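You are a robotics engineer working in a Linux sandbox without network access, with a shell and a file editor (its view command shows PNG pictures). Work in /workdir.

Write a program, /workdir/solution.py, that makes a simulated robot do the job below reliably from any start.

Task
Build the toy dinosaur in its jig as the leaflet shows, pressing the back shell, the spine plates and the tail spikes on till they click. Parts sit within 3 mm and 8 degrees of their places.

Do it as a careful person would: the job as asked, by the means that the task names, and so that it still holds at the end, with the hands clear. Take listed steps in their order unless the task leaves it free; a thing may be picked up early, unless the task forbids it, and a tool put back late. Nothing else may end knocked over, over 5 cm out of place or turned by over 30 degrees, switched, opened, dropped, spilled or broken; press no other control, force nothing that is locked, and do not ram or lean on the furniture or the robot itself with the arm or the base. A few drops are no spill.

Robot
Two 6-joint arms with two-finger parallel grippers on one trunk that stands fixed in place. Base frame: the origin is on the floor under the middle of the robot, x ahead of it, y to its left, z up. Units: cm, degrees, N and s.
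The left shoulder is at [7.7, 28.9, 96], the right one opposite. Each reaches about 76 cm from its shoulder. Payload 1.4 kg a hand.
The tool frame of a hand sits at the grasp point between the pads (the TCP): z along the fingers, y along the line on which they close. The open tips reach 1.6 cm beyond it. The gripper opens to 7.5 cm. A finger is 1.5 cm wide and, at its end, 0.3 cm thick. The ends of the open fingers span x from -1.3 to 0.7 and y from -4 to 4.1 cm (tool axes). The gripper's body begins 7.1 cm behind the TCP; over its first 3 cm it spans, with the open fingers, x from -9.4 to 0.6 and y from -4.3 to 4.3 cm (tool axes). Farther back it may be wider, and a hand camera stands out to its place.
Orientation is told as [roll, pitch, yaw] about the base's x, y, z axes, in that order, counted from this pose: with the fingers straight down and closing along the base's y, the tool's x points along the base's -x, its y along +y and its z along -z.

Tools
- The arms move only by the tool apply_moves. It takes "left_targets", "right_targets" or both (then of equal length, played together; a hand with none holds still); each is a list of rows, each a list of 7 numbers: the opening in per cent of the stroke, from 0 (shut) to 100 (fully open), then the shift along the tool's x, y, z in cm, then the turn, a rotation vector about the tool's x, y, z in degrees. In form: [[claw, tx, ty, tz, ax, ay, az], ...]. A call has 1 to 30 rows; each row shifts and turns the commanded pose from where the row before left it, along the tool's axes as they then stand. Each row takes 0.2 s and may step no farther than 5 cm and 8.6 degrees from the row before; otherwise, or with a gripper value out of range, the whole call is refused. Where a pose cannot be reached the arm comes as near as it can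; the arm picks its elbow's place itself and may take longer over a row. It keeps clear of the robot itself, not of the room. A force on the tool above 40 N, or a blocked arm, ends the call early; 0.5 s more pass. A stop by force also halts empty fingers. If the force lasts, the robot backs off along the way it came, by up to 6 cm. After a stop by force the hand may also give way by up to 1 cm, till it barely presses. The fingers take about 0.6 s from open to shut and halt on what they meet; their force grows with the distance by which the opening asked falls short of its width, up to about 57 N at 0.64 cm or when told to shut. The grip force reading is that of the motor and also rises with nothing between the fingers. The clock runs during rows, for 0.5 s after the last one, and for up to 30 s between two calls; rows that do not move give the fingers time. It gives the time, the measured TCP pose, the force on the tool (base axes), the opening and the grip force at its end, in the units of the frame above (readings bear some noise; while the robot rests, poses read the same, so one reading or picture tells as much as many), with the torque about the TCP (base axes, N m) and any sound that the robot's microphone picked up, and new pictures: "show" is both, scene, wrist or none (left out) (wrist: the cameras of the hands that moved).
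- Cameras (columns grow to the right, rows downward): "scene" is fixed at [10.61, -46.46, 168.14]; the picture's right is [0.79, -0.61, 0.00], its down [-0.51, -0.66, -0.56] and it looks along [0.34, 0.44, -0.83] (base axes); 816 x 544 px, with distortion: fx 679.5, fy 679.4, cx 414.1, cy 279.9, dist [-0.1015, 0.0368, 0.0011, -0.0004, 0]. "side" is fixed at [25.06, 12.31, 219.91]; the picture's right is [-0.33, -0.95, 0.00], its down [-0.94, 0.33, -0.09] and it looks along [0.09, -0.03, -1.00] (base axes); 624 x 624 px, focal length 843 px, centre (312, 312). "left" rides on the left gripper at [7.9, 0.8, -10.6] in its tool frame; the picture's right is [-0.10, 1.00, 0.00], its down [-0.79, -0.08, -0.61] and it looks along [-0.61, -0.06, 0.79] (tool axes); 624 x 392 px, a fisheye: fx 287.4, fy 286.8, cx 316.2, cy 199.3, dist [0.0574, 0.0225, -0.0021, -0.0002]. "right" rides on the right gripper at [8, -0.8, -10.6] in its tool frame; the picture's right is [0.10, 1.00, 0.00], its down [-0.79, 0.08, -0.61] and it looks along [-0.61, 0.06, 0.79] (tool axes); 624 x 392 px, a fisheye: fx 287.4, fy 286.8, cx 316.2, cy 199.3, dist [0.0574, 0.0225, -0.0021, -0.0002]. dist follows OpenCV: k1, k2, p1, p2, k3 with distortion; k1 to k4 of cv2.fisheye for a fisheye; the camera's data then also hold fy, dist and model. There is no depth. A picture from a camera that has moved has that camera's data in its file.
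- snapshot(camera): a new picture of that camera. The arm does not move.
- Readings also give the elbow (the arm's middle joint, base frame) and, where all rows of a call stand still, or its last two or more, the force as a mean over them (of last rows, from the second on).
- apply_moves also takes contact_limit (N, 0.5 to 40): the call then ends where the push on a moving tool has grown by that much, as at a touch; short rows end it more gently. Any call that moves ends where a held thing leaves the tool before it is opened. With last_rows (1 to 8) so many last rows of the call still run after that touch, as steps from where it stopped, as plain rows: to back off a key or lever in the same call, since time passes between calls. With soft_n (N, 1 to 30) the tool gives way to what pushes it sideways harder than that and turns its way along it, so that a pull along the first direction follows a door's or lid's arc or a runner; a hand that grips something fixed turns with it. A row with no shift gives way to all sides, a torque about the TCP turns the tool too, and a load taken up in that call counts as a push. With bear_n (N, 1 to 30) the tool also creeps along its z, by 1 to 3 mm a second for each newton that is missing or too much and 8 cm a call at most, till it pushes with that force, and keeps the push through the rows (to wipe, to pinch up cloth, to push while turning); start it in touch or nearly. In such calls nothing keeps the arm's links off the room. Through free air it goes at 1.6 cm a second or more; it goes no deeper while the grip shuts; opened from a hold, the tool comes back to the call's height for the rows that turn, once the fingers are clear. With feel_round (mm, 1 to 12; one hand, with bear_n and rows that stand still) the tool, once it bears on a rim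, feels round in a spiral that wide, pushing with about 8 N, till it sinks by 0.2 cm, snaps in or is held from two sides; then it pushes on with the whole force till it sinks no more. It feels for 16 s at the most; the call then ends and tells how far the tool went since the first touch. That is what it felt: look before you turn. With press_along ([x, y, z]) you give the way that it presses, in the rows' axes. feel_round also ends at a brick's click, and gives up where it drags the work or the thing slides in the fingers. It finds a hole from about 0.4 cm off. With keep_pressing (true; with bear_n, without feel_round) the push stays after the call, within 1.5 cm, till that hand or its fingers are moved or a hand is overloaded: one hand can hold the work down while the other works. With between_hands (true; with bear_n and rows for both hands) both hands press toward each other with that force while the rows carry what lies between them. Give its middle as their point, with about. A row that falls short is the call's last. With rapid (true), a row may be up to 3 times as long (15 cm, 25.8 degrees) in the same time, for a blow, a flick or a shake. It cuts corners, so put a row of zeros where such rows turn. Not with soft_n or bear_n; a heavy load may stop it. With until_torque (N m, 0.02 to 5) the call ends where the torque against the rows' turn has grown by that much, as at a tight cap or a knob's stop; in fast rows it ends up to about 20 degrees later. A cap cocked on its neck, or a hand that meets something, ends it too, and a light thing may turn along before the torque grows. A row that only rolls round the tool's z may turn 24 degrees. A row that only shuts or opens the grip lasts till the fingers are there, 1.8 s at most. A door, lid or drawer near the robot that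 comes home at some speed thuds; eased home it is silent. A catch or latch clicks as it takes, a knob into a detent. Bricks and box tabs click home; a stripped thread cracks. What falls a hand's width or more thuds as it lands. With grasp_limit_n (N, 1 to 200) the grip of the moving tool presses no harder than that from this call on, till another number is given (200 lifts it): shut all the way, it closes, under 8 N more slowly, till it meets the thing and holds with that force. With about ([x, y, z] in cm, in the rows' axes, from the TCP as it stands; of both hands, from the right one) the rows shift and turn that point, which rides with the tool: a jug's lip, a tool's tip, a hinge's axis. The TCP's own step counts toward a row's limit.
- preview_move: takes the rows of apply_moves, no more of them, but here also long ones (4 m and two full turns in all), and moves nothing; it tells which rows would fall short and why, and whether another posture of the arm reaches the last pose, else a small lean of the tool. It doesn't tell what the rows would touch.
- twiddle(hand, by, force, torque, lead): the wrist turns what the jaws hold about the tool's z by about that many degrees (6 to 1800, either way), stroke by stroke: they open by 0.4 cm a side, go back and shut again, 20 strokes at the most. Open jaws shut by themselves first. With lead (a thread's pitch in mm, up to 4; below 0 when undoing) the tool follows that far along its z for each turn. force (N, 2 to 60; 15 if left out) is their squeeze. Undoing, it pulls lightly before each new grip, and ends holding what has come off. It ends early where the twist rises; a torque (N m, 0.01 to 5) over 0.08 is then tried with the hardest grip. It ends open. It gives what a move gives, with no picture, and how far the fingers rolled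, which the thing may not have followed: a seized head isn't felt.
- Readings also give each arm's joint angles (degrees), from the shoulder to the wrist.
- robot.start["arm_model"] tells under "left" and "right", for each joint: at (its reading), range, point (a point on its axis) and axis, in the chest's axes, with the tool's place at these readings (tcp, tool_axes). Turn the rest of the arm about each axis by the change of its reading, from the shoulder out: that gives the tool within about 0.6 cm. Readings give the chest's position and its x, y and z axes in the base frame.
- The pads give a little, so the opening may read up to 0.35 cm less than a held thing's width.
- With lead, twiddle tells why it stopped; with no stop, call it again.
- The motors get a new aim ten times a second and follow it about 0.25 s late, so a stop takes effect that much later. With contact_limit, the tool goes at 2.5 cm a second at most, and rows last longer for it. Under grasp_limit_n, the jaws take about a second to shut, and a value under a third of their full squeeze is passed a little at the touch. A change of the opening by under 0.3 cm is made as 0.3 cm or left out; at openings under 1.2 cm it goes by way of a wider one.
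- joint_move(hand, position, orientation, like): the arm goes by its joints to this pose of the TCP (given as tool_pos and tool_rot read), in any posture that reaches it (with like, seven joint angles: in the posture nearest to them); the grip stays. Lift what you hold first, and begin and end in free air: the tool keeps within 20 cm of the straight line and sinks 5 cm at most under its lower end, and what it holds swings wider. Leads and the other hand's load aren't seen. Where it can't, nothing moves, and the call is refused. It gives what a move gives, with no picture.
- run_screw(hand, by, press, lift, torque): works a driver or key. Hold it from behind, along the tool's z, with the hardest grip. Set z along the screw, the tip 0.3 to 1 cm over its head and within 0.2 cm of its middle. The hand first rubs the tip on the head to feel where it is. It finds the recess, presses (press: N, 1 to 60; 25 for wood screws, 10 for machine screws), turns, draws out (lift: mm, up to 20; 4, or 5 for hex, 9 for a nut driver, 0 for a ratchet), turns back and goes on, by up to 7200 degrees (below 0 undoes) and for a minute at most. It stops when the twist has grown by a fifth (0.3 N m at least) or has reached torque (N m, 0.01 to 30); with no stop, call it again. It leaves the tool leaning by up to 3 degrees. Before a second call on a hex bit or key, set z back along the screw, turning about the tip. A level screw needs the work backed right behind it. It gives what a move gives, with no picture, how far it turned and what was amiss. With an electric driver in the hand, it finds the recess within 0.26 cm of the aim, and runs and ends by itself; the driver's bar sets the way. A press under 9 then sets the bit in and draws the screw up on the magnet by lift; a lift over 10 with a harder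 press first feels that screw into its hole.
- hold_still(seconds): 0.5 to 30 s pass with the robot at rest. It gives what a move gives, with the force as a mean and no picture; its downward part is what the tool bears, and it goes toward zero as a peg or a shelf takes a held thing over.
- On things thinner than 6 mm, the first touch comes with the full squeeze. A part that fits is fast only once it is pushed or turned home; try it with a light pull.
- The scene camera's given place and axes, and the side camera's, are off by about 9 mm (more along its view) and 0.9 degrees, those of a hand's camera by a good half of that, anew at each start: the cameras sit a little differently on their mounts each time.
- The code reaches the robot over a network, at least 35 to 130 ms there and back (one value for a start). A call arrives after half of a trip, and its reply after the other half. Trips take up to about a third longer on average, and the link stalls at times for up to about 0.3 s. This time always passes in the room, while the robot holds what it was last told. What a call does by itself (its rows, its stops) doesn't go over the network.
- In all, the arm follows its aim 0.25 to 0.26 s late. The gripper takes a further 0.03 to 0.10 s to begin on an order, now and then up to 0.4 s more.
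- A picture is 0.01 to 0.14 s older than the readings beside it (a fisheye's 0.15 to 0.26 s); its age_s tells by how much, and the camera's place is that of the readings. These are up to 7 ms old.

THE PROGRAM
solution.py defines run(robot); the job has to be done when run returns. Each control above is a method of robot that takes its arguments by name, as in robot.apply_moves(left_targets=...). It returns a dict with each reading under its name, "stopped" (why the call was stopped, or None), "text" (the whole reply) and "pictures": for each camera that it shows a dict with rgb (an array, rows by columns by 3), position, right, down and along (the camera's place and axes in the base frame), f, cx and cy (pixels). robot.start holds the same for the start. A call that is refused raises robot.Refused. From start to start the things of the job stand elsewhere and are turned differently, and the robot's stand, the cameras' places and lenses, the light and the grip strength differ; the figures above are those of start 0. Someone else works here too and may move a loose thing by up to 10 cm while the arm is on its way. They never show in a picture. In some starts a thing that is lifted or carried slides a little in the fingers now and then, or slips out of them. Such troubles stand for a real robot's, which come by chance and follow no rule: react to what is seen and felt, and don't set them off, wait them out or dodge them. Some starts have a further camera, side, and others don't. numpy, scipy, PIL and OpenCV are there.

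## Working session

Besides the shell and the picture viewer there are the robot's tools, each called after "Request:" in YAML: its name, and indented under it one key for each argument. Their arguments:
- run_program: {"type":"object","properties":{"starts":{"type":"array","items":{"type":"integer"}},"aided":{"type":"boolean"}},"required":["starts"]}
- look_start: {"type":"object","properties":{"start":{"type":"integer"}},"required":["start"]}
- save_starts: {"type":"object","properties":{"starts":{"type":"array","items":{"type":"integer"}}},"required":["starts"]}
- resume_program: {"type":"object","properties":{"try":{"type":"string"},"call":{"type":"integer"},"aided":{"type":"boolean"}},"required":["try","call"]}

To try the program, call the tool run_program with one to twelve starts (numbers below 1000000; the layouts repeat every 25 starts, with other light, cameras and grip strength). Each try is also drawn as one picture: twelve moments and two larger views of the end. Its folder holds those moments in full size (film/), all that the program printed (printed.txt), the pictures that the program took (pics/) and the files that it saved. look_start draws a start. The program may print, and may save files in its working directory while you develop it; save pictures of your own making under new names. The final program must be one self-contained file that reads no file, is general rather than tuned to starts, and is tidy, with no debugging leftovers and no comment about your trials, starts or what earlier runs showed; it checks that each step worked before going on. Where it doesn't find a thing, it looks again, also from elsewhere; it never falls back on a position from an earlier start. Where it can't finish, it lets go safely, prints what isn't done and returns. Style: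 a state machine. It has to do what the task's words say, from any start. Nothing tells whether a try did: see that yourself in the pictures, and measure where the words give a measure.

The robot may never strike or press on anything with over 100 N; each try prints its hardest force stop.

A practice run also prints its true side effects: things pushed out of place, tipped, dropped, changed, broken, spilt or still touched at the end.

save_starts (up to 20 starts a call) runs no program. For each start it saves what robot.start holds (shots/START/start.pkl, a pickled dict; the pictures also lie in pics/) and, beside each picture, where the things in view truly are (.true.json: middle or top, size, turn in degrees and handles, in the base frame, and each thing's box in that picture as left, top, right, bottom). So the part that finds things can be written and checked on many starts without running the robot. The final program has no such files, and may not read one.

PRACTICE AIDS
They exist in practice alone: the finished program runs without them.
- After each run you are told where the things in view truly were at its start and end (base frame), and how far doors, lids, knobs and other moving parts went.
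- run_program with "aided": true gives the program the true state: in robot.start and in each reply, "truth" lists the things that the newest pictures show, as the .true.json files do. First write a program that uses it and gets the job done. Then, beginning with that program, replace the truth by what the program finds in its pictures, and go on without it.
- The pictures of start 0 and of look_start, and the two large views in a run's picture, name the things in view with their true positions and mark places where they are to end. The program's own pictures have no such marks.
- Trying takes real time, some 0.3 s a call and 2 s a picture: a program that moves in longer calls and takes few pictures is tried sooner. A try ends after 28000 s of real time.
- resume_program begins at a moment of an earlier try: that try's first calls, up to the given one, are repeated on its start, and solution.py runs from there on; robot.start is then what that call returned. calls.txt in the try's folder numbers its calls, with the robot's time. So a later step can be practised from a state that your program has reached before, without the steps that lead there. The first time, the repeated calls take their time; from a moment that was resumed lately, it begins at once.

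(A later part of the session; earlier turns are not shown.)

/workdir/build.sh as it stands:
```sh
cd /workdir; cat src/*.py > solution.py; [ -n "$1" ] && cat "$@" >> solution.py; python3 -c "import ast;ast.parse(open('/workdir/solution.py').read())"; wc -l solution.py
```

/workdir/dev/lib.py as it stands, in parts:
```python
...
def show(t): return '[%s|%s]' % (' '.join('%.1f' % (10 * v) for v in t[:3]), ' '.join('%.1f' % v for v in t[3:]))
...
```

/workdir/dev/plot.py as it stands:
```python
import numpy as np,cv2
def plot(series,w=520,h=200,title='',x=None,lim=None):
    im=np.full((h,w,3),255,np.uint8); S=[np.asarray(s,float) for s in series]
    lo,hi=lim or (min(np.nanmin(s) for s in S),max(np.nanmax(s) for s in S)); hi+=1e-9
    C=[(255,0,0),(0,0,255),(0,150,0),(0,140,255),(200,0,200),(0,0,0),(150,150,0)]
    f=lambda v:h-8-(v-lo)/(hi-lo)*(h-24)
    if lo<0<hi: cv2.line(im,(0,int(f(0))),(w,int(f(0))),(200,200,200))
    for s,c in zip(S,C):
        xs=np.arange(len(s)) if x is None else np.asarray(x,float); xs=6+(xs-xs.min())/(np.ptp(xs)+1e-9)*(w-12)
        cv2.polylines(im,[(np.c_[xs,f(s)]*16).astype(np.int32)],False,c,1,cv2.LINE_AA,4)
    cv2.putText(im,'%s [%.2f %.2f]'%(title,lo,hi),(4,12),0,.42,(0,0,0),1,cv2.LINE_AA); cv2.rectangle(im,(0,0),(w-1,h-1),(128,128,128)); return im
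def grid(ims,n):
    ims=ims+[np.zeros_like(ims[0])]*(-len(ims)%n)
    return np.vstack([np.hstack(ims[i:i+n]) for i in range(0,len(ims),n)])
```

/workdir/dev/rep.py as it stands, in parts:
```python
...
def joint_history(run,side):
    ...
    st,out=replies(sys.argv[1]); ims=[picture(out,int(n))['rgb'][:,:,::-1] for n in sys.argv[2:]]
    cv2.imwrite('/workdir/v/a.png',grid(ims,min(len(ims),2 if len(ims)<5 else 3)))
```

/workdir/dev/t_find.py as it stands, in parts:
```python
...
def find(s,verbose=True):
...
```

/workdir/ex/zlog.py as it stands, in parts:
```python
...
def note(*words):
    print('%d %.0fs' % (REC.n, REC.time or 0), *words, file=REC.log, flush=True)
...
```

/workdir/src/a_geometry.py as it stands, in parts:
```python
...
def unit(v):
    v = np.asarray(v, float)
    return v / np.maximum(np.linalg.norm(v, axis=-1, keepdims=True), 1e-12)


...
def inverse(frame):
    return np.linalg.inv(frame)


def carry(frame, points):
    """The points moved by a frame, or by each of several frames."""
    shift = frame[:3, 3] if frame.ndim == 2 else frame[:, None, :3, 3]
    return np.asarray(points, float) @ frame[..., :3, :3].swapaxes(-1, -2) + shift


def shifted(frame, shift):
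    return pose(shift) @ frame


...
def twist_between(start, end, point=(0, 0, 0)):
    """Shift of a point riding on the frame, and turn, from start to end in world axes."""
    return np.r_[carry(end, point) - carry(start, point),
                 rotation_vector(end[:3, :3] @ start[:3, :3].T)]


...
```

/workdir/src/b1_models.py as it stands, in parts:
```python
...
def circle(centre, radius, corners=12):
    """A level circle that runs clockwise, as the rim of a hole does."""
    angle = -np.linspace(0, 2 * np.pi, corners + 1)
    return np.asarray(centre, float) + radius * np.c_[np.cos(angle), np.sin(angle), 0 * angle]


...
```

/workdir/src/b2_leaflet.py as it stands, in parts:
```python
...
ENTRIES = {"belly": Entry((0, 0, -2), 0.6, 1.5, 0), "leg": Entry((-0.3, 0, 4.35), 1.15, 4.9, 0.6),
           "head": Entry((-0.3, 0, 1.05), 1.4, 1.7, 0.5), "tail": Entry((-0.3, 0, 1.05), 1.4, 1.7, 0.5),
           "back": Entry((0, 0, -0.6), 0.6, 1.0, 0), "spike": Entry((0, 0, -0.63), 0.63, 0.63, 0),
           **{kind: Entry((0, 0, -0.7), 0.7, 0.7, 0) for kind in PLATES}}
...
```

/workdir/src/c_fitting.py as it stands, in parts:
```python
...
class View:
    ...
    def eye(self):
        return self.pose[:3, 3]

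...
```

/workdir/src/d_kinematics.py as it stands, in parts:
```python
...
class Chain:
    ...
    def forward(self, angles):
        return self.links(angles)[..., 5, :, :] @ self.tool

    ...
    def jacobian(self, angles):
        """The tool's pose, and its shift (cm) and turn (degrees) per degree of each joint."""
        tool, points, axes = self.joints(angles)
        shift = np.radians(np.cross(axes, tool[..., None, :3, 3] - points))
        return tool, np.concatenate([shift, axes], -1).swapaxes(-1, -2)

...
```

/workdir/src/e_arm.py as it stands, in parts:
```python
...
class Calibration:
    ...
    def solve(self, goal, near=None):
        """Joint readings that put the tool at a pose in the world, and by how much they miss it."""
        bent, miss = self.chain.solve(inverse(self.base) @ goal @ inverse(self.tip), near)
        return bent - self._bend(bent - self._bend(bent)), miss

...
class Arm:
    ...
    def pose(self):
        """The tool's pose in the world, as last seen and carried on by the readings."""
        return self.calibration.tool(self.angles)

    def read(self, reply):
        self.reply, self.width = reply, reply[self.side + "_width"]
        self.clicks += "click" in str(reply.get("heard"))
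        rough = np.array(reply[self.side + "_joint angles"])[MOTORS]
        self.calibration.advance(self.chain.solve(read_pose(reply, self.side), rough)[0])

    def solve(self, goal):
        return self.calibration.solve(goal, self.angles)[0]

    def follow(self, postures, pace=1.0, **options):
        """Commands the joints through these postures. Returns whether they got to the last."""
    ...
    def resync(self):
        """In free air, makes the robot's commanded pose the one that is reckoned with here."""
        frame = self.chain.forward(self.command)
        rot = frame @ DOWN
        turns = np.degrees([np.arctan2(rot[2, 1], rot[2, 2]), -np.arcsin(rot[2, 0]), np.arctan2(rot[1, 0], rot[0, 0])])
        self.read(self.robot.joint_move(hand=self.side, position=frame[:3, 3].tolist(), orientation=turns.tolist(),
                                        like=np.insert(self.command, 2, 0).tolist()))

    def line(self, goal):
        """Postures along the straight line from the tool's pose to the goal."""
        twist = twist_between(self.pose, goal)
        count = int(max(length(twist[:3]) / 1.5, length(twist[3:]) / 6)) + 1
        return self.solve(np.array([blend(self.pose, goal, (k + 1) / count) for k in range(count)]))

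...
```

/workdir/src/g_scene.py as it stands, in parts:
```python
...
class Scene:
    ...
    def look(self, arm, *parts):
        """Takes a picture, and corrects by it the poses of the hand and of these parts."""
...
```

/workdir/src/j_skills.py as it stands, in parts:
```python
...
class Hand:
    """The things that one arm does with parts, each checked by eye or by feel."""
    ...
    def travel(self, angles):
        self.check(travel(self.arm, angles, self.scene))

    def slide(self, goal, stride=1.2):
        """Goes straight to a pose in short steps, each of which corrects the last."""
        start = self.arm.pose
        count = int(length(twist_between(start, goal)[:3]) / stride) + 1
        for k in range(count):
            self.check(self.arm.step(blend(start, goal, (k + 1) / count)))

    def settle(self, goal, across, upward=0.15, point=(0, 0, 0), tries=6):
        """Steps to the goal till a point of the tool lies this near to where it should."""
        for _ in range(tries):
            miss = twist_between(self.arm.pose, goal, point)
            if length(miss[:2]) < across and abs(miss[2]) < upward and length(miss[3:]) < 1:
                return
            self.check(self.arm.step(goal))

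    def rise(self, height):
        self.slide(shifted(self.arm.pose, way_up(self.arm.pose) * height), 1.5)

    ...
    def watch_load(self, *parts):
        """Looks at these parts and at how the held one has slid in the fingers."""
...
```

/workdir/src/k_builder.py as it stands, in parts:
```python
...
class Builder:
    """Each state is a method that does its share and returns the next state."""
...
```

```bash
cd /workdir/dev && cat > an9.py <<'E'
from rep import *
ch,H=joint_history(sys.argv[1],'left')
K=np.array([80,80,80,10,10,10])
for i,n,cmd,q,r in H[:4]+H[4::int(sys.argv[2])]:
    t=twist_between(ch.forward(cmd),ch.forward(q)); J=ch.jacobian(q)[1]
    tau=np.degrees(np.array(r['left_wrist_force'])@J[:3])/100+np.array(r['left_ft_torque'])@J[3:]
    print(i,n,show(t),(q-cmd).round(2),'tau/K',np.degrees(tau/K).round(2))
print(H[1][4]['text'][:500])
E
python3 an9.py 017_start26 8
```

```text
1 1 [0.1 0.1 -0.0|-0.0 0.0 0.0] [-0.03  0.01 -0.01  0.   -0.   -0.02] tau/K [-0.11 -0.11 -0.08  0.1   0.66 -0.21]
2 11 [-2.1 -1.4 7.3|-0.0 0.5 0.2] [ 0.13 -0.54 -0.69  1.7   0.05  0.33] tau/K [-0.27  0.17  0.48  3.31  0.64  0.13]
3 0 [-2.2 -0.9 7.2|-0.0 0.5 0.3] [ 0.05 -0.54 -0.68  1.68  0.05  0.35] tau/K [-0.14  0.43  1.2   7.83  0.15  0.21]
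4 0 [-2.2 -0.9 7.4|-0.0 0.5 0.3] [ 0.05 -0.55 -0.7   1.72  0.05  0.35] tau/K [ 0.    0.43  1.31  8.73 -0.2   0.35]
5 0 [-2.1 -0.9 7.4|-0.0 0.5 0.3] [ 0.06 -0.53 -0.75  1.74  0.05  0.36] tau/K [-0.04  0.28  1.13  7.94  0.02  0.42]
13 2 [-1.3 -0.5 7.2|-0.0 0.4 0.3] [ 0.02 -0.41 -0.92  1.69  0.03  0.32] tau/K [-0.03  0.15  0.76  5.61 -0.03  0.34]
21 2 [-0.7 -0.2 7.2|-0.0 0.3 0.3] [-0.01 -0.36 -1.02  1.65  0.01  0.29] tau/K [ 0.07  0.33  0.86  5.42 -0.3   0.25]
29 2 [-0.4 0.1 7.2|0.1 0.2 0.3] [-0.01 -0.4  -0.97  1.52  0.09  0.29] tau/K [-0.26  0.28  0.58  3.46  0.44  0.16]
37 20 [0.1 0.4 6.8|0.1 0.2 0.3] [-0.04 -0.24 -1.15  1.55  0.09  0.26] tau/K [ 0.01  0.13  0.33  2.26 -0.25  0.33]
45 20 [0.5 0.4 5.9|0.1 0.2 0.3] [-0.03 -0.09 -1.21  1.45  0.09  0.27] tau/K [ 0.05 -0.22  0.07  1.69 -0.21  0.21]
53 2 [0.7 0.6 5.7|0.1 0.2 0.3] [-0.05 -0.02 -1.29  1.46  0.09  0.25] tau/K [ 0.08  0.37  0.72  4.08 -0.32  0.34]
61 2 [0.8 0.7 5.6|0.1 0.2 0.3] [-0.06  0.02 -1.32  1.46  0.09  0.24] tau/K [-0.14  0.06  0.33  2.6   0.44  0.08]
69 2 [1.0 0.7 5.5|0.1 0.2 0.2] [-0.05  0.07 -1.39  1.48  0.09  0.15] tau/K [ 0.12 -0.06  0.23  2.28 -0.35  0.42]
77 2 [1.1 0.8 5.4|0.1 0.2 0.2] [-0.06  0.1  -1.43  1.48  0.09  0.14] tau/K [ 0.02 -0.15  0.03  1.   -0.26  0.36]
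85 2 [1.1 0.8 5.3|0.1 0.2 0.2] [-0.06  0.11 -1.42  1.46  0.09  0.14] tau/K [-0.01 -0.2  -0.07  0.49  0.08 -0.  ]
93 1 [1.6 0.6 3.1|0.1 -0.0 0.2] [-0.04  0.15 -1.01  0.81  0.06  0.17] tau/K [-0.08 -0.36 -0.56 -2.68  0.14 -0.17]
101 1 [1.3 0.5 2.8|0.1 0.1 0.2] [-0.02  0.2  -1.01  0.86  0.07  0.18] tau/K [ 0.14 -0.2  -0.45 -2.72 -0.28 -0.23]
109 2 [0.8 -0.1 2.6|0.1 0.1 0.2] [ 0.04  0.07 -0.73  0.71  0.08  0.24] tau/K [-0.16 -0.27 -0.33 -1.22  0.55 -0.06]
117 2 [0.3 0.3 1.8|0.1 0.2 0.2] [-0.02  0.13 -0.63  0.65  0.09  0.19] tau/K [-0.12 -0.27 -0.64 -3.86  0.45 -0.31]
125 2 [0.2 0.6 1.4|0.1 0.2 0.2] [-0.06  0.15 -0.56  0.57  0.09  0.15] tau/K [ 0.16 -0.43 -0.81 -4.26 -0.51  0.09]
133 2 [0.0 0.2 1.0|0.1 0.2 0.2] [-0.01  0.11 -0.4   0.45  0.09  0.19] tau/K [-0.18 -0.07 -0.09 -0.29  0.38 -0.03]
141 2 [-0.1 -0.2 -0.2|0.1 0.2 0.1] [ 0.05  0.15 -0.19  0.19  0.09  0.15] tau/K [ 0.05  0.    0.03  0.16 -0.24  0.05]
149 2 [-0.5 0.1 0.1|-0.0 0.3 0.2] [-0.04  0.17 -0.28  0.38  0.01  0.16] tau/K [ 0.12  0.17  0.39  2.28 -0.46  0.12]
157 2 [-0.2 0.1 0.3|0.1 0.2 0.2] [-0.    0.11 -0.23  0.28  0.09  0.2 ] tau/K [-0.02  0.14  0.06 -0.02 -0.01  0.03]
165 2 [-0.1 -0.0 0.3|0.1 0.2 0.1] [ 0.02  0.12 -0.26  0.29  0.09  0.12] tau/K [-0.06 -0.05  0.06  0.68  0.07 -0.02]
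173 2 [-0.2 0.5 0.3|0.1 0.2 0.2] [-0.05  0.12 -0.26  0.29  0.09  0.15] tau/K [ 0.13 -0.22 -0.33 -1.59 -0.38  0.05]
181 2 [-0.3 0.5 0.3|0.1 0.2 0.2] [-0.05  0.1  -0.22  0.27  0.09  0.15] tau/K [ 0.33  0.09 -0.   -0.45 -1.09  0.2 ]
189 2 [-0.4 0.5 0.3|-0.0 0.3 0.2] [-0.09  0.2  -0.38  0.45  0.01  0.12] tau/K [-0.05  0.17  0.01 -0.88  0.13  0.06]
197 2 [-0.5 0.6 -0.0|-0.0 0.3 0.2] [-0.1   0.2  -0.31  0.38  0.01  0.1 ] tau/K [-0.06 -0.05 -0.11 -0.72  0.14 -0.13]
time: 3.6
left_tool_pos: [46.42, 37.79, 84.17]
left_tool_rot: [0.3, -1.5, 0.2]
left_wrist_force: [-2.2, 0.4, 0.2]
left_ft_torque: [-0.03, 0.06, 0.04]
left_width: 7.5
left_grasp_force: 0.0
left_joint angles: [-9.9, 44.4, 0.0, 74.4, 59.6, 90.0, -9.6]
left_elbow: [26.19, 33.49, 114.91]
right_tool_pos: [27.12, -45.2, 95.05]
right_tool_rot: [-0.2, 0.1, -0.1]
right_wrist_force: [0.7, 1.0, 0.2]
right_ft_torque: [0.01, -0.02, -0.01]
right_width: 7.5
right_grasp_force: 0.0
right_joint angles: [-30.6, 5.8
```

```bash
cd /workdir && cat > ex/exp2.py <<'E'

def _run(robot):
    b = Builder(robot); arm = b.arms[0]; arm.resync()
    for q in ([-10, 45, 75, 58, 90, -10.], [-20, 62, 48, 40, 90, 40.]):
        q = np.array(q); arm.follow([q] * 3); goal = arm.chain.forward(q)
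        rng = np.random.default_rng(1)
        def cart(shifts): return list(arm.chain.solve(np.array([shifted(goal, s) for s in shifts]), np.tile(q, (len(shifts), 1)))[0])
        alt = np.array([1, -1] * 5); dec = alt * np.linspace(1, .1, 10); dec2 = np.repeat(np.array([1, -1] * 3) * np.linspace(1, .15, 6), 2)
        J = np.array([.4, 1, 1, 1.5, .5, .5])
        kinds = {'z2': cart(Z * .2 * alt[:, None]), 'z5': cart(Z * .5 * alt[:, None]), 'z10d': cart(Z * dec[:, None]),
                 'xz3': cart((Z + X + Y) * .3 * alt[:, None]), 'jd': list(q + J * dec[:, None]), 'jd2': list(q + J * dec2[:, None]), 'jhalf': list(q + .5 * J * alt[:, None])}
        for name, wig in kinds.items():
            for k in range(7):
                d = unit(rng.normal(size=3)); d[2] = abs(d[2])
                away = q + (cart([3 * d])[0] - q) + rng.normal(0, 2, 6) * (k % 2)
                arm.follow([away, away, q, q]); e0 = twist_between(goal, arm.chain.forward(arm.angles)); a0 = arm.angles - q
                arm.follow(wig + [q, q]); e1 = twist_between(goal, arm.chain.forward(arm.angles))
                note('D', int(q[1]), name, *np.r_[e0, e1, a0, arm.angles - q].round(3))
E
bash build.sh ex/zlog.py ex/exp2.py
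cat > dev/an10.py <<'E'
import sys,numpy as np,collections,glob
np.set_printoptions(precision=1,suppress=True,linewidth=200)
for f in sorted(glob.glob(f'/workdir/runs/{sys.argv[1]}*/log.txt')):
  D=collections.OrderedDict()
  for l in open(f):
    w=l.split()
    if w[2]=='D': D.setdefault((w[3],w[4]),[]).append([float(v) for v in w[5:]]); D.setdefault((w[3],'before'),[]).append([float(v) for v in w[5:11]*2+w[17:23]*2])
  for k,v in D.items():
    v=np.array(v); print(k,'mm mean',10*v[:,6:9].mean(0),'sd',10*v[:,6:9].std(0),'joint mean',(v[:,18:].mean(0)*100).round().astype(int),'sd',(v[:,18:].std(0)*100).round().astype(int))
E
```

```text
2108 solution.py
```

Request:
run_program:
  starts: [26]

```text
start 26: the program ran to its end; ended at 452 s after 199 calls; force stops 0; side effects: none; picture: runs/018_start26/film.png
truly, at the start (base frame, cm): belly shell middle [32.0, 42.9, 74.1], turned 83.0 degrees; dinosaur leg middle [25.4, 45.1, 75.6], turned -37.0 degrees; dinosaur leg middle [40.0, 49.5, 74.8], turned -57.0 degrees; dinosaur leg middle [28.0, 22.4, 75.6], turned 172.0 degrees; dinosaur leg middle [54.6, 19.5, 75.6], turned -122.0 degrees; dinosaur head middle [28.9, -22.4, 74.1], turned -100.0 degrees; dinosaur tail middle [24.0, 0.7, 74.1], turned -80.0 degrees; back shell middle [59.6, 40.3, 74.2], turned 48.0 degrees; small spine plate middle [46.0, -21.0, 74.6], turned -90.0 degrees; medium spine plate middle [46.0, -31.0, 74.9], turned -90.0 degrees; large spine plate middle [51.5, -21.0, 75.2], turned -90.0 degrees; medium spine plate middle [46.0, -16.0, 74.9], turned -90.0 degrees; small spine plate middle [51.5, -16.0, 74.6], turned -90.0 degrees; medium spine plate middle [51.5, -26.0, 74.9], turned -90.0 degrees; small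 spine plate middle [46.0, -26.0, 74.6], turned -90.0 degrees; small spine plate middle [51.5, -31.0, 74.6], turned -90.0 degrees
truly, at the end (base frame, cm): belly shell middle [32.0, 42.9, 74.1], turned 83.0 degrees; dinosaur leg middle [25.4, 45.1, 75.6], turned -37.0 degrees; dinosaur leg middle [40.0, 49.5, 74.8], turned -57.0 degrees; dinosaur leg middle [28.0, 22.4, 75.6], turned 172.0 degrees; dinosaur leg middle [54.6, 19.5, 75.6], turned -122.0 degrees; dinosaur head middle [28.9, -22.4, 74.1], turned -100.0 degrees; dinosaur tail middle [24.0, 0.7, 74.1], turned -80.0 degrees; back shell middle [59.6, 40.3, 74.2], turned 48.0 degrees; small spine plate middle [46.0, -21.0, 74.6], turned -90.0 degrees; medium spine plate middle [46.0, -31.0, 74.9], turned -90.0 degrees; large spine plate middle [51.5, -21.0, 75.2], turned -90.0 degrees; medium spine plate middle [46.0, -16.0, 74.9], turned -90.0 degrees; small spine plate middle [51.5, -16.0, 74.6], turned -90.0 degrees; medium spine plate middle [51.5, -26.0, 74.9], turned -90.0 degrees; small spine plate middle [46.0, -26.0, 74.6], turned -90.0 degrees; small spine plate middle [51.5, -31.0, 74.6], turned -90.0 degrees
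calls 199 pics 0 sim 452 cpu 1 wall 304
```

```bash
cd /workdir && python3 dev/an10.py 018
```

```text
('45', 'z2') mm mean [-0.8  0.2 -1.6] sd [0.6 1.1 3. ] joint mean [  3  33 -15  19  20   0] sd [18 65 41 24 11 16]
('45', 'before') mm mean [ 0.2 -0.2 -0.1] sd [2.3 2.6 4.9] joint mean [  7  15 -23  17   9  -4] sd [ 34 100  95  61  19  40]
('45', 'z5') mm mean [ 0.7 -0.9 -1.6] sd [1.  1.7 2.4] joint mean [ 10  30 -16  -9  -8  -1] sd [19 41 28 18 14 24]
('45', 'z10d') mm mean [ 0.6  0.3 -0.1] sd [0.9 1.4 2.2] joint mean [  3  37 -59  42  18  12] sd [ 9 44 32 17 25 10]
('45', 'xz3') mm mean [-0.4 -0.8 -1.1] sd [0.6 0.3 1.7] joint mean [ 14  -5  36 -32  10   5] sd [ 5 38 27 26 15  6]
('45', 'jd') mm mean [ 0.1 -0.4 -1.7] sd [1.6 0.9 2.3] joint mean [  7  38 -22   9   7   5] sd [14 20 33 18  8 14]
('45', 'jd2') mm mean [-0.4 -0.5 -2.5] sd [1.3 0.7 1.6] joint mean [ 10  29  10 -15  10  -8] sd [ 8 23 35 16  8 12]
('45', 'jhalf') mm mean [ 0.8  1.4 -2.3] sd [1.4 0.8 2.6] joint mean [-13  50 -33  -8   0 -42] sd [10 44 47 31  6 12]
('62', 'z2') mm mean [ 0.7  1.7 -5.3] sd [1.2 1.2 5.8] joint mean [  -8  114 -111   23    8  -47] sd [14 54 22 15 18 18]
('62', 'before') mm mean [ 0.4  2.3 -4.6] sd [ 3.   2.8 10.7] joint mean [ -17  112 -122   36    0  -50] sd [ 31 124 121  77  26  31]
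('62', 'z5') mm mean [ 0.9  2.  -6. ] sd [1.  1.4 5.4] joint mean [ -13  132 -130   27   -2  -46] sd [15 44 59 44 16 26]
('62', 'z10d') mm mean [ 1.6  3.7 -4.2] sd [0.9 1.3 4.2] joint mean [ -24  145 -191   57    7  -31] sd [13 46 42 28 35 27]
('62', 'xz3') mm mean [-0.2  1.7 -8.5] sd [1.2 0.8 1.3] joint mean [-12 124 -66 -13   7 -45] sd [ 8 22 47 15 25 13]
('62', 'jd') mm mean [ 1.4  2.4 -4.9] sd [1.4 0.9 4. ] joint mean [ -16  150 -189   67   -7  -40] sd [ 7 22 44 36  8 12]
('62', 'jd2') mm mean [ 0.6  3.1 -5.2] sd [1.8 1.4 4.2] joint mean [ -23  131 -147   44   -2  -54] sd [14 28 68 41 10 14]
('62', 'jhalf') mm mean [ 1.   4.7 -5.2] sd [0.8 1.4 2.5] joint mean [ -38  158 -197   58  -12  -74] sd [14 35 50 41  3 11]
```

```bash
cd /workdir/dev && cat > an11.py <<'E'
from rep import *
from plot import *
import inspect,plot
print([ (n,str(inspect.signature(f))) for n,f in vars(plot).items() if inspect.isfunction(f)])
ch,H=joint_history(sys.argv[1],'left')
E=np.array([q-cmd for i,n,cmd,q,r in H]); C=np.array([twist_between(ch.forward(cmd),ch.forward(q)) for i,n,cmd,q,r in H])
im=np.full((12*110,1000,3),255,np.uint8)
for k in range(12):
    v=(E[:,k] if k<6 else C[:,k-6]*(10 if k<9 else 1)); s=50/np.abs(v).max(); y0=55+110*k
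    cv2.line(im,(0,y0),(1000,y0),(200,200,200),1)
    for i,x in enumerate(v): cv2.circle(im,(int(60+i*930/len(v)),int(y0-x*s)),2,(0,0,255) if i%2 else (255,120,0),-1)
    cv2.putText(im,'%s %.1f'%('J1 J2 J3 J4 J5 J6 x y z rx ry rz'.split()[k],np.abs(v).max()),(0,y0-35),0,.45,(0,0,0))
cv2.imwrite('/workdir/v/a.png',im)
E
python3 an11.py 018_start26
```

```text
[('plot', "(series, w=520, h=200, title='', x=None, lim=None)"), ('grid', '(ims, n)')]
```

View /workdir/v/a.png

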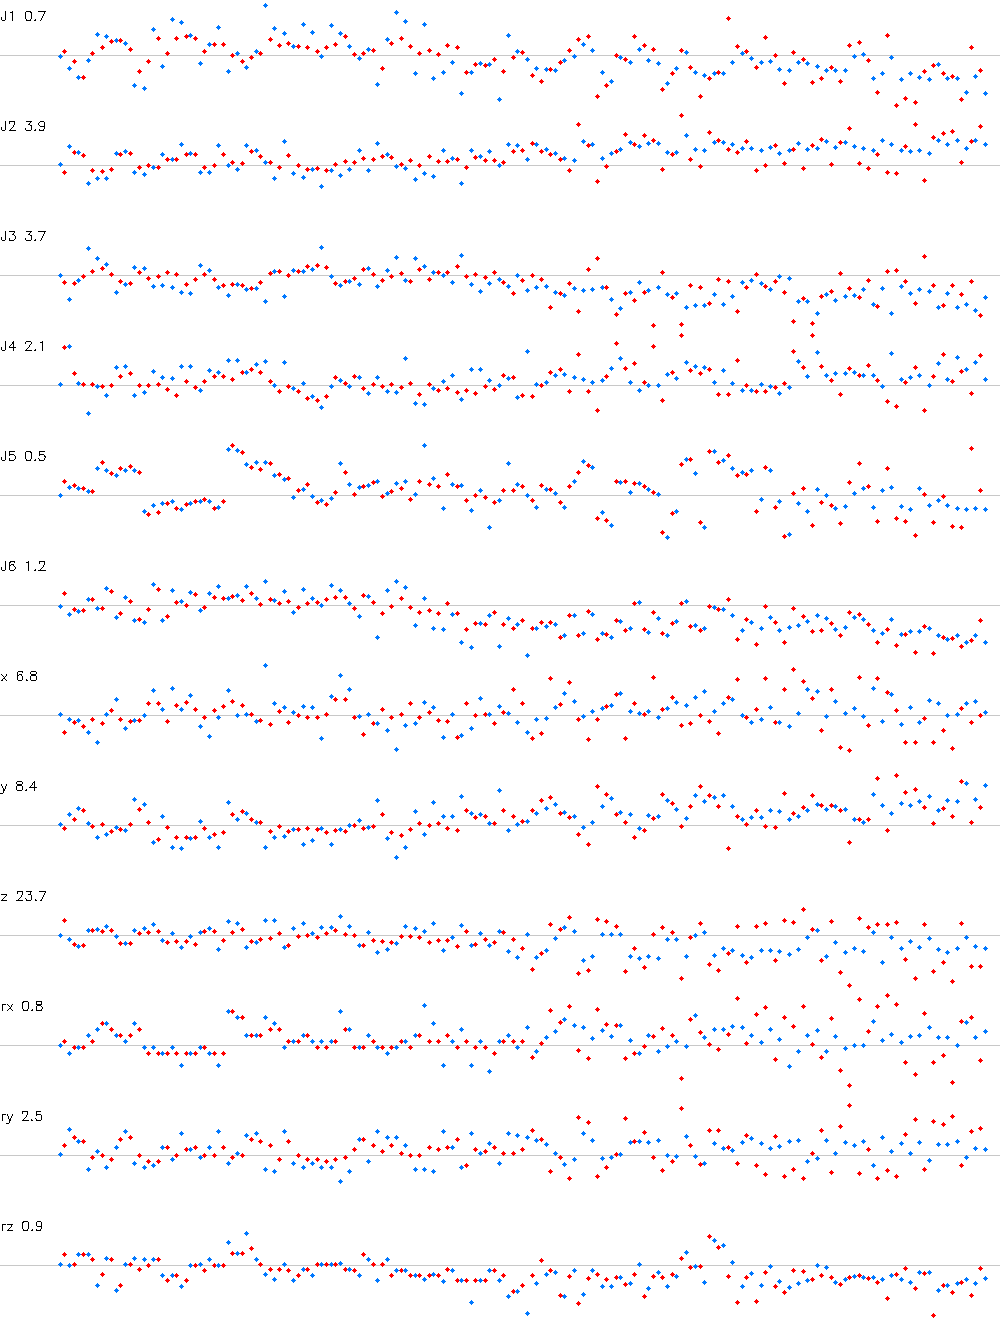

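```bash
cd /workdir
cat > ex/exp3.py <<'E'

def insert(self, grasp, site):
    def above(height, offset=(0, 0, 0)):
        return shifted(site.pose, Z * height + offset) @ inverse(arm.grasp)
    def miss():
        return twist_between(site.pose, arm.pose @ arm.grasp, entry.key)
    arm, part, entry = self.arm, self.arm.held, ENTRIES[self.arm.held.name]
    hosts = [site.host.part]; rng = np.random.default_rng(0)
    self.travel(arm.calibration.solve(above(3.5))[0])
    for trial in range(8):
        self.slide(above(2.5)); self.watch_load(*hosts); arm.resync()
        self.slide(above(1.3)); self.watch_load(*hosts)
        key = carry(arm.grasp, entry.key); off = np.r_[rng.normal(0, .05, 2), 0]
        self.settle(above(1.2, off), 0.07, 0.15, key)
        note('TRIAL', trial, show(miss()))
        for k in range(3):
            arm.read(arm.robot.apply_moves(left_targets=[[0, 0, 0, 0, 0, 0, 0]] * 3, show='none', bear_n=[8, 4][trial % 2], feel_round=[3, 3, 5, 5][trial % 4],
                                           press_along=(arm.pose[:3, :3].T @ -Z).tolist()))
            t = arm.reply['text']
            note('  FEEL', show(miss()), arm.reply['left_wrist_force'], t[:t.find('time:')].replace('\n', ' '))
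            if miss()[2] < .3: break
        arm.command = arm.angles + arm.sag
        self.scene.look(arm, *hosts); note('  after', show(miss()))
        self.rise(0.8)
    raise SystemError
Hand.insert = insert
E
bash build.sh ex/zlog.py ex/exp3.py
```

```text
2116 solution.py
```

Request:
resume_program:
  try: "016_start26"
  call: 503

```text
start 26: the program ran to its end; ended at 1008 s after 129 calls; force stops 0; side effects: dino back is still touched; picture: runs/019_start26/film.png
truly, at the start (base frame, cm): belly shell middle [32.0, 42.9, 74.1], turned 83.0 degrees; dinosaur leg middle [25.4, 45.1, 75.6], turned -37.0 degrees; dinosaur leg middle [40.0, 49.5, 74.8], turned -57.0 degrees; dinosaur leg middle [28.0, 22.4, 75.6], turned 172.0 degrees; dinosaur leg middle [54.6, 19.5, 75.6], turned -122.0 degrees; dinosaur head middle [28.9, -22.4, 74.1], turned -100.0 degrees; dinosaur tail middle [24.0, 0.7, 74.1], turned -80.0 degrees; back shell middle [59.6, 40.3, 74.2], turned 48.0 degrees; small spine plate middle [46.0, -21.0, 74.6], turned -90.0 degrees; medium spine plate middle [46.0, -31.0, 74.9], turned -90.0 degrees; large spine plate middle [51.5, -21.0, 75.2], turned -90.0 degrees; medium spine plate middle [46.0, -16.0, 74.9], turned -90.0 degrees; small spine plate middle [51.5, -16.0, 74.6], turned -90.0 degrees; medium spine plate middle [51.5, -26.0, 74.9], turned -90.0 degrees; small spine plate middle [46.0, -26.0, 74.6], turned -90.0 degrees; small spine plate middle [51.5, -31.0, 74.6], turned -90.0 degrees
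truly, at the end (base frame, cm): belly shell middle [41.4, 10.0, 77.4], turned -90.0 degrees; dinosaur leg middle [44.7, 13.0, 76.8], turned -90.0 degrees; dinosaur leg middle [44.7, 6.9, 76.8], turned -90.0 degrees; dinosaur leg middle [38.0, 13.2, 76.6], turned 90.0 degrees; dinosaur head middle [41.5, 20.4, 78.4], turned -90.0 degrees; dinosaur tail middle [41.4, -2.6, 78.4], turned -91.0 degrees; back shell middle [41.3, 9.6, 80.9], turned -93.0 degrees; small spine plate middle [46.0, -21.0, 74.6], turned -90.0 degrees; medium spine plate middle [46.0, -31.0, 74.9], turned -90.0 degrees; large spine plate middle [51.5, -21.0, 75.2], turned -90.0 degrees; medium spine plate middle [46.0, -16.0, 74.9], turned -90.0 degrees; small spine plate middle [51.5, -16.0, 74.6], turned -90.0 degrees; medium spine plate middle [51.5, -26.0, 74.9], turned -90.0 degrees; small spine plate middle [46.0, -26.0, 74.6], turned -90.0 degrees; small spine plate middle [51.5, -31.0, 74.6], turned -90.0 degrees; tail spike middle [56.2, -19.7, 73.4], turned -4.0 degrees
Traceback (most recent call last):
  File "solution.py", line 2086, in run
    REC.n = hit[0][0]; builder.run(getattr(builder, hit[0][2])); break
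                       ~~~~~~~~~~~^^^^^^^^^^^^^^^^^^^^^^^^^^^^^
  File "solution.py", line 1912, in run
    state = state()
  File "solution.py", line 2004, in deliver
    hand.insert(Grasp(inverse(move.arm.grasp), move.grasp.width, move.grasp.centre), move.site)
    ~~~~~~~~~~~^^^^^^^^^^^^^^^^^^^^^^^^^^^^^^^^^^^^^^^^^^^^^^^^^^^^^^^^^^^^^^^^^^^^^^^^^^^^^^^^
  File "solution.py", line 2115, in insert
    raise SystemError
SystemError

calls 632 pics 24 sim 1008 cpu 9 wall 871
```

```bash
cd /workdir && grep -v '  !\|held' runs/019_start26/log.txt | cut -c1-250 | head -75; grep held runs/019_start26/log.txt | tail -4
```

```text
503 535s STATE deliver cpu 0
507 542s  look#507 0.78 [0.2 -0.0 0.6|0.0 -0.1 0.1] | belly 0.65 [0.7 1.0 -0.4|0.0 -0.3 0.1]
511 546s  look#511 0.74 [-0.2 0.1 0.1|0.0 -0.0 0.0] | belly 0.46 [0.1 0.4 0.2|0.1 0.4 0.3]
512 547s TRIAL 0 [0.1 -0.4 11.9|-0.1 -0.2 -0.2]
513 565s   FEEL [6.2 -4.4 7.8|-3.0 -6.0 0.4] [0.0, 0.2, 8.1] 
514 582s   FEEL [5.5 -6.7 7.3|-3.0 -4.4 -0.2] [-4.4, 2.2, 11.3] 
515 598s   FEEL [5.5 -8.0 7.4|-3.6 -4.6 0.3] [-2.8, 1.7, 11.2] 
516 599s  look#516 0.86 [1.4 1.3 0.8|-0.2 -0.3 0.3] | belly 0.28 [0.0 0.0 0.0|0.0 0.0 0.0]
516 599s   after [7.1 -6.8 8.1|-3.8 -4.9 0.5]
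520 603s  look#520 0.80 [-0.1 0.7 -0.5|0.2 -0.1 0.0] | belly 0.29 [0.0 0.0 0.0|0.0 0.0 0.0]
524 606s  look#524 0.75 [-0.4 -0.9 0.2|-0.1 0.0 -0.1] | belly 0.54 [-1.5 -2.3 0.1|-0.1 -0.2 -0.5]
530 611s TRIAL 1 [1.5 -2.0 14.2|-0.5 -0.3 -0.2]
531 628s   FEEL [3.2 -3.2 8.8|-3.3 -3.0 -2.1] [-3.0, -0.8, 6.5] 
532 645s   FEEL [4.3 -3.6 8.4|-3.4 -3.2 -1.5] [-4.3, 1.5, 6.7] 
533 662s   FEEL [4.9 -4.1 8.6|-3.2 -2.7 -1.4] [-3.6, 0.3, 5.8] 
534 663s  look#534 0.73 [-0.0 -0.7 1.1|-0.2 -0.1 -0.0] | belly 0.49 [2.1 0.9 -0.2|0.0 0.1 -0.2]
534 663s   after [2.8 -5.8 9.9|-3.5 -2.9 -1.1]
538 666s  look#538 0.71 [-0.5 1.0 -1.1|0.2 0.0 0.1] | belly 0.52 [-0.6 0.1 0.0|-0.4 -0.7 -0.6]
541 669s  look#541 0.73 [-0.2 -0.2 -0.2|-0.0 0.0 -0.1] | belly 0.49 [0.4 -0.2 0.1|0.2 0.5 0.4]
546 673s TRIAL 2 [-0.4 0.2 11.6|-0.1 0.0 -0.1]
547 691s   FEEL [-0.6 -4.3 1.9|-2.7 -1.6 1.9] [1.8, 2.6, 9.9] 
548 692s  look#548 0.86 [0.4 1.3 0.5|-0.1 -0.0 0.4] | belly 0.32 [0.0 0.0 0.0|0.0 0.0 0.0]
548 692s   after [-0.1 -3.0 2.4|-2.8 -1.6 2.2]
552 695s  look#552 0.74 [-1.0 -0.0 -0.7|0.2 -0.0 -0.1] | belly 0.57 [-2.4 1.7 -0.0|-0.2 -1.4 0.6]
556 699s  look#556 0.78 [-0.2 0.2 -0.3|0.0 -0.0 -0.0] | belly 0.56 [-0.0 -0.2 -0.1|0.3 1.7 0.2]
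558 701s TRIAL 3 [0.7 0.4 12.7|-0.2 0.1 0.2]
559 719s   FEEL [6.0 -5.2 7.9|-1.2 -2.6 0.2] [0.4, 0.6, 7.3] 
560 736s   FEEL [4.1 -7.1 8.5|-2.0 -4.1 1.2] [2.8, -0.5, 5.3] 
561 752s   FEEL [1.4 -7.1 8.4|-0.7 -4.4 1.7] [1.6, 0.3, 4.6] 
562 753s  look#562 0.88 [0.3 0.6 0.3|0.0 -0.2 0.2] | belly 0.28 [0.0 0.0 0.0|0.0 0.0 0.0]
562 753s   after [1.7 -6.5 8.7|-0.7 -4.6 1.9]
566 756s  look#566 0.72 [-1.2 -0.1 -0.4|-0.0 0.0 -0.1] | belly 0.63 [2.2 -3.1 0.4|-0.6 -0.6 -0.7]
570 760s  look#570 0.73 [0.1 0.7 -0.3|-0.0 -0.1 0.1] | belly 0.51 [0.7 0.1 -0.2|0.6 0.6 0.4]
574 764s TRIAL 4 [-0.1 -0.5 10.6|0.1 0.1 0.0]
575 782s   FEEL [2.9 -4.7 7.3|-3.4 -4.8 -0.1] [1.7, 2.9, 11.3] 
576 798s   FEEL [3.7 -4.5 7.1|-2.6 -3.5 -0.3] [-4.7, 3.4, 10.4] 
577 815s   FEEL [4.0 -4.6 7.0|-3.0 -3.6 0.0] [-2.2, 2.1, 10.7] 
578 816s  look#578 0.84 [0.1 1.4 0.8|-0.2 -0.2 0.2] | belly 0.34 [0.0 0.0 0.0|0.0 0.0 0.0]
578 816s   after [4.2 -3.3 7.9|-3.2 -3.8 0.2]
582 819s  look#582 0.81 [-1.2 0.3 -1.0|0.1 -0.0 -0.0] | belly 0.36 [0.0 0.0 0.0|0.0 0.0 0.0]
586 823s  look#586 0.78 [-0.4 -0.4 0.3|0.0 -0.0 -0.1] | belly 0.66 [-2.4 2.1 0.1|-1.1 -0.7 0.4]
592 828s TRIAL 5 [-0.1 0.7 12.6|-0.1 -0.2 -0.1]
593 846s   FEEL [-0.8 1.2 7.3|-3.6 -0.6 -0.2] [-2.4, 0.1, 6.4] 
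594 862s   FEEL [2.4 2.1 4.0|-3.2 -1.3 -0.3] [-0.1, -0.7, 7.2] 
595 879s   FEEL [2.9 2.2 3.3|-3.3 -1.5 0.4] [-3.3, -1.3, 7.1] 
596 880s  look#596 0.76 [-1.4 -0.2 -0.2|-0.2 0.0 -0.0] | belly 0.44 [1.4 1.6 -0.0|0.9 -1.7 0.6]
596 880s   after [0.3 0.4 3.2|-4.3 0.2 -0.3]
600 884s  look#600 0.72 [0.4 1.5 -1.0|0.2 -0.1 0.1] | belly 0.15 [0.0 0.0 0.0|0.0 0.0 0.0]
604 887s  look#604 0.83 [0.1 -0.1 0.7|-0.0 -0.1 0.0] | belly 0.25 [0.0 0.0 0.0|0.0 0.0 0.0]
610 892s TRIAL 6 [-0.7 -2.4 13.5|-0.6 -0.2 -0.2]
611 910s   FEEL [4.0 -4.3 6.7|-7.0 -1.9 -1.4] [-4.7, 0.7, 10.6] 
612 926s   FEEL [2.3 0.9 6.9|-6.3 -3.8 -1.0] [0.5, -2.2, 11.2] 
613 943s   FEEL [-0.2 5.0 3.0|-5.7 -5.0 -0.5] [-1.2, -3.8, 10.6] 
614 944s  look#614 0.80 [-1.2 -3.2 1.3|-0.4 -0.2 -0.3] | belly 0.32 [0.0 0.0 0.0|0.0 0.0 0.0]
614 944s   after [-1.4 1.7 4.3|-6.1 -5.2 -0.8]
618 948s  look#618 0.71 [1.2 1.6 -1.1|-0.0 -0.3 0.2] | belly 0.12 [0.0 0.0 0.0|0.0 0.0 0.0]
621 950s  look#621 0.81 [-1.1 0.6 -0.4|0.3 0.1 0.0] | belly 0.30 [0.0 0.0 0.0|0.0 0.0 0.0]
627 955s TRIAL 7 [0.3 -1.1 12.9|-0.1 -0.1 -0.2]
628 973s   FEEL [1.8 -5.4 6.9|-4.2 0.2 -2.1] [-0.1, 0.8, 8.1] 
629 990s   FEEL [3.7 -1.5 8.3|-6.0 -2.1 -2.9] [-4.9, -4.2, 6.6] 
630 1006s   FEEL [3.6 -1.7 7.4|-5.4 -0.5 -3.2] [2.8, -1.7, 6.0] 
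631 1007s  look#631 0.70 [-1.5 -2.1 1.1|-0.4 -0.1 -0.1] | belly 0.43 [0.5 0.7 0.1|0.3 0.8 -2.7]
631 1007s   after [1.6 -4.7 8.5|-6.2 -1.2 -0.6]
632 1008s Traceback (most recent call last):
  File "solution.py", line 2086, in run
    REC.n = hit[0][0]; builder.run(getattr(builder, hit[0][2])); break
                       ~~~~~~~~~~~^^^^^^^^^^^^^^^^^^^^^^^^^^^^^
  File "solution.py", line 1912, in run
    state = state()
  File "solution.py", line 2004, in deliver
    hand.insert(Grasp(inverse(move.arm.grasp), move.grasp.width, move.grasp.centre), move.site)
    ~~~~~~~~~~~^^^^^^^^^^^^^^^^^^^^^^^^^^^^^^^^^^^^^^^^^^^^^^^^^^^^^^^^^^^^^^^^^^^^^^^^^^^^^^^^
  File "solution.py", line 2115, in insert
    raise SystemError
SystemError
600 884s   held 0.35 [-0.5 -0.2 0.1|0.8 2.2 -0.7] w 5.29
604 887s   held 0.30 [-0.5 -0.3 0.0|0.4 2.4 0.4] w 5.29
618 948s   held 0.33 [-1.0 -0.2 0.2|1.1 3.7 -0.7] w 5.29
621 950s   held 0.36 [0.1 -0.4 -0.5|-0.1 -0.2 1.4] w 5.29
```

```bash
cd /workdir
cat > ex/exp4.py <<'E'

def _run(robot):
    b = Builder(robot); arm = b.arms[0]; arm.resync()
    q = np.array([-10, 45, 75, 58, 90, -10.]); goal = arm.chain.forward(q)
    def cart(s): return arm.chain.solve(shifted(goal, s), q)[0]
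    arm.follow([cart(3 * Z)] * 3)
    for z in np.arange(2, -0.01, -0.05): arm.follow([cart(z * Z)])
    for z in np.arange(0.1, 3.01, 0.1): arm.follow([cart(z * Z)])
    for z in np.arange(2.9, -0.01, -0.1): arm.follow([cart((z + d) * Z) for d in (.08, .06, .04, .02, 0)])
    for k in range(3):
        for d in (-.4, -.8, -1.2, -1.6, -2, -1.6, -1.2, -.8, -.4, 0): arm.follow([q + [0, d, 0, 0, 0, 0]])
    for j in (3, 4, 2):
        for d in (.2, .4, .6, .8, 1, .8, .6, .4, .2, 0, -.2, -.4, -.6, -.8, -1, -.8, -.6, -.4, -.2, 0): arm.follow([q + np.eye(6)[j] * d])
E
bash build.sh ex/zlog.py ex/exp4.py
cat > dev/an12.py <<'E'
from rep import *
ch,H=joint_history(sys.argv[1],'left'); H=H[2:]
q0=np.array([-10, 45, 75, 58, 90, -10.])
C=np.array([h[2] for h in H])-q0; Q=np.array([h[3] for h in H])-q0
T=np.array([twist_between(ch.forward(q0),ch.forward(h[3]))[:3]*10 for h in H]); TC=np.array([twist_between(ch.forward(q0),ch.forward(h[2]))[:3]*10 for h in H])
rows=[(C[:,k],Q[:,k],'J%d'%(k+1)) for k in range(5)]+[(TC[:,k],T[:,k],'xyz'[k]) for k in range(3)]
hh=150; im=np.full((len(rows)*hh,1300,3),255,np.uint8)
for k,(c,v,name) in enumerate(rows):
    lo,hi=min(c.min(),v.min()),max(c.max(),v.max()); f=lambda x:int(hh*k+hh-6-(x-lo)/(hi-lo)*(hh-12))
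    for i in range(len(v)):
        x=int(70+i*1220/len(v)); cv2.circle(im,(x,f(c[i])),1,(160,160,160),-1); cv2.circle(im,(x,f(v[i])),2,(0,0,255),-1)
    cv2.putText(im,'%s %.1f'%(name,hi-lo),(0,hh*k+20),0,.45,(0,0,0)); cv2.line(im,(0,hh*k),(1300,hh*k),(0,0,0),1)
cv2.imwrite('/workdir/v/a.png',im)
E
```

```text
2103 solution.py
```

Request:
run_program:
  starts: [26]

```text
start 26: the program ran to its end; ended at 174 s after 193 calls; force stops 0; side effects: none; picture: runs/020_start26/film.png
truly, at the start (base frame, cm): belly shell middle [32.0, 42.9, 74.1], turned 83.0 degrees; dinosaur leg middle [25.4, 45.1, 75.6], turned -37.0 degrees; dinosaur leg middle [40.0, 49.5, 74.8], turned -57.0 degrees; dinosaur leg middle [28.0, 22.4, 75.6], turned 172.0 degrees; dinosaur leg middle [54.6, 19.5, 75.6], turned -122.0 degrees; dinosaur head middle [28.9, -22.4, 74.1], turned -100.0 degrees; dinosaur tail middle [24.0, 0.7, 74.1], turned -80.0 degrees; back shell middle [59.6, 40.3, 74.2], turned 48.0 degrees; small spine plate middle [46.0, -21.0, 74.6], turned -90.0 degrees; medium spine plate middle [46.0, -31.0, 74.9], turned -90.0 degrees; large spine plate middle [51.5, -21.0, 75.2], turned -90.0 degrees; medium spine plate middle [46.0, -16.0, 74.9], turned -90.0 degrees; small spine plate middle [51.5, -16.0, 74.6], turned -90.0 degrees; medium spine plate middle [51.5, -26.0, 74.9], turned -90.0 degrees; small spine plate middle [46.0, -26.0, 74.6], turned -90.0 degrees; small spine plate middle [51.5, -31.0, 74.6], turned -90.0 degrees
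truly, at the end (base frame, cm): belly shell middle [32.0, 42.9, 74.1], turned 83.0 degrees; dinosaur leg middle [25.4, 45.1, 75.6], turned -37.0 degrees; dinosaur leg middle [40.0, 49.5, 74.8], turned -57.0 degrees; dinosaur leg middle [28.0, 22.4, 75.6], turned 172.0 degrees; dinosaur leg middle [54.6, 19.5, 75.6], turned -122.0 degrees; dinosaur head middle [28.9, -22.4, 74.1], turned -100.0 degrees; dinosaur tail middle [24.0, 0.7, 74.1], turned -80.0 degrees; back shell middle [59.6, 40.3, 74.2], turned 48.0 degrees; small spine plate middle [46.0, -21.0, 74.6], turned -90.0 degrees; medium spine plate middle [46.0, -31.0, 74.9], turned -90.0 degrees; large spine plate middle [51.5, -21.0, 75.2], turned -90.0 degrees; medium spine plate middle [46.0, -16.0, 74.9], turned -90.0 degrees; small spine plate middle [51.5, -16.0, 74.6], turned -90.0 degrees; medium spine plate middle [51.5, -26.0, 74.9], turned -90.0 degrees; small spine plate middle [46.0, -26.0, 74.6], turned -90.0 degrees; small spine plate middle [51.5, -31.0, 74.6], turned -90.0 degrees
calls 193 pics 0 sim 174 cpu 1 wall 104
```

```bash
cd /workdir/dev && python3 an12.py 020_start26
```

```text
(no output)
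```

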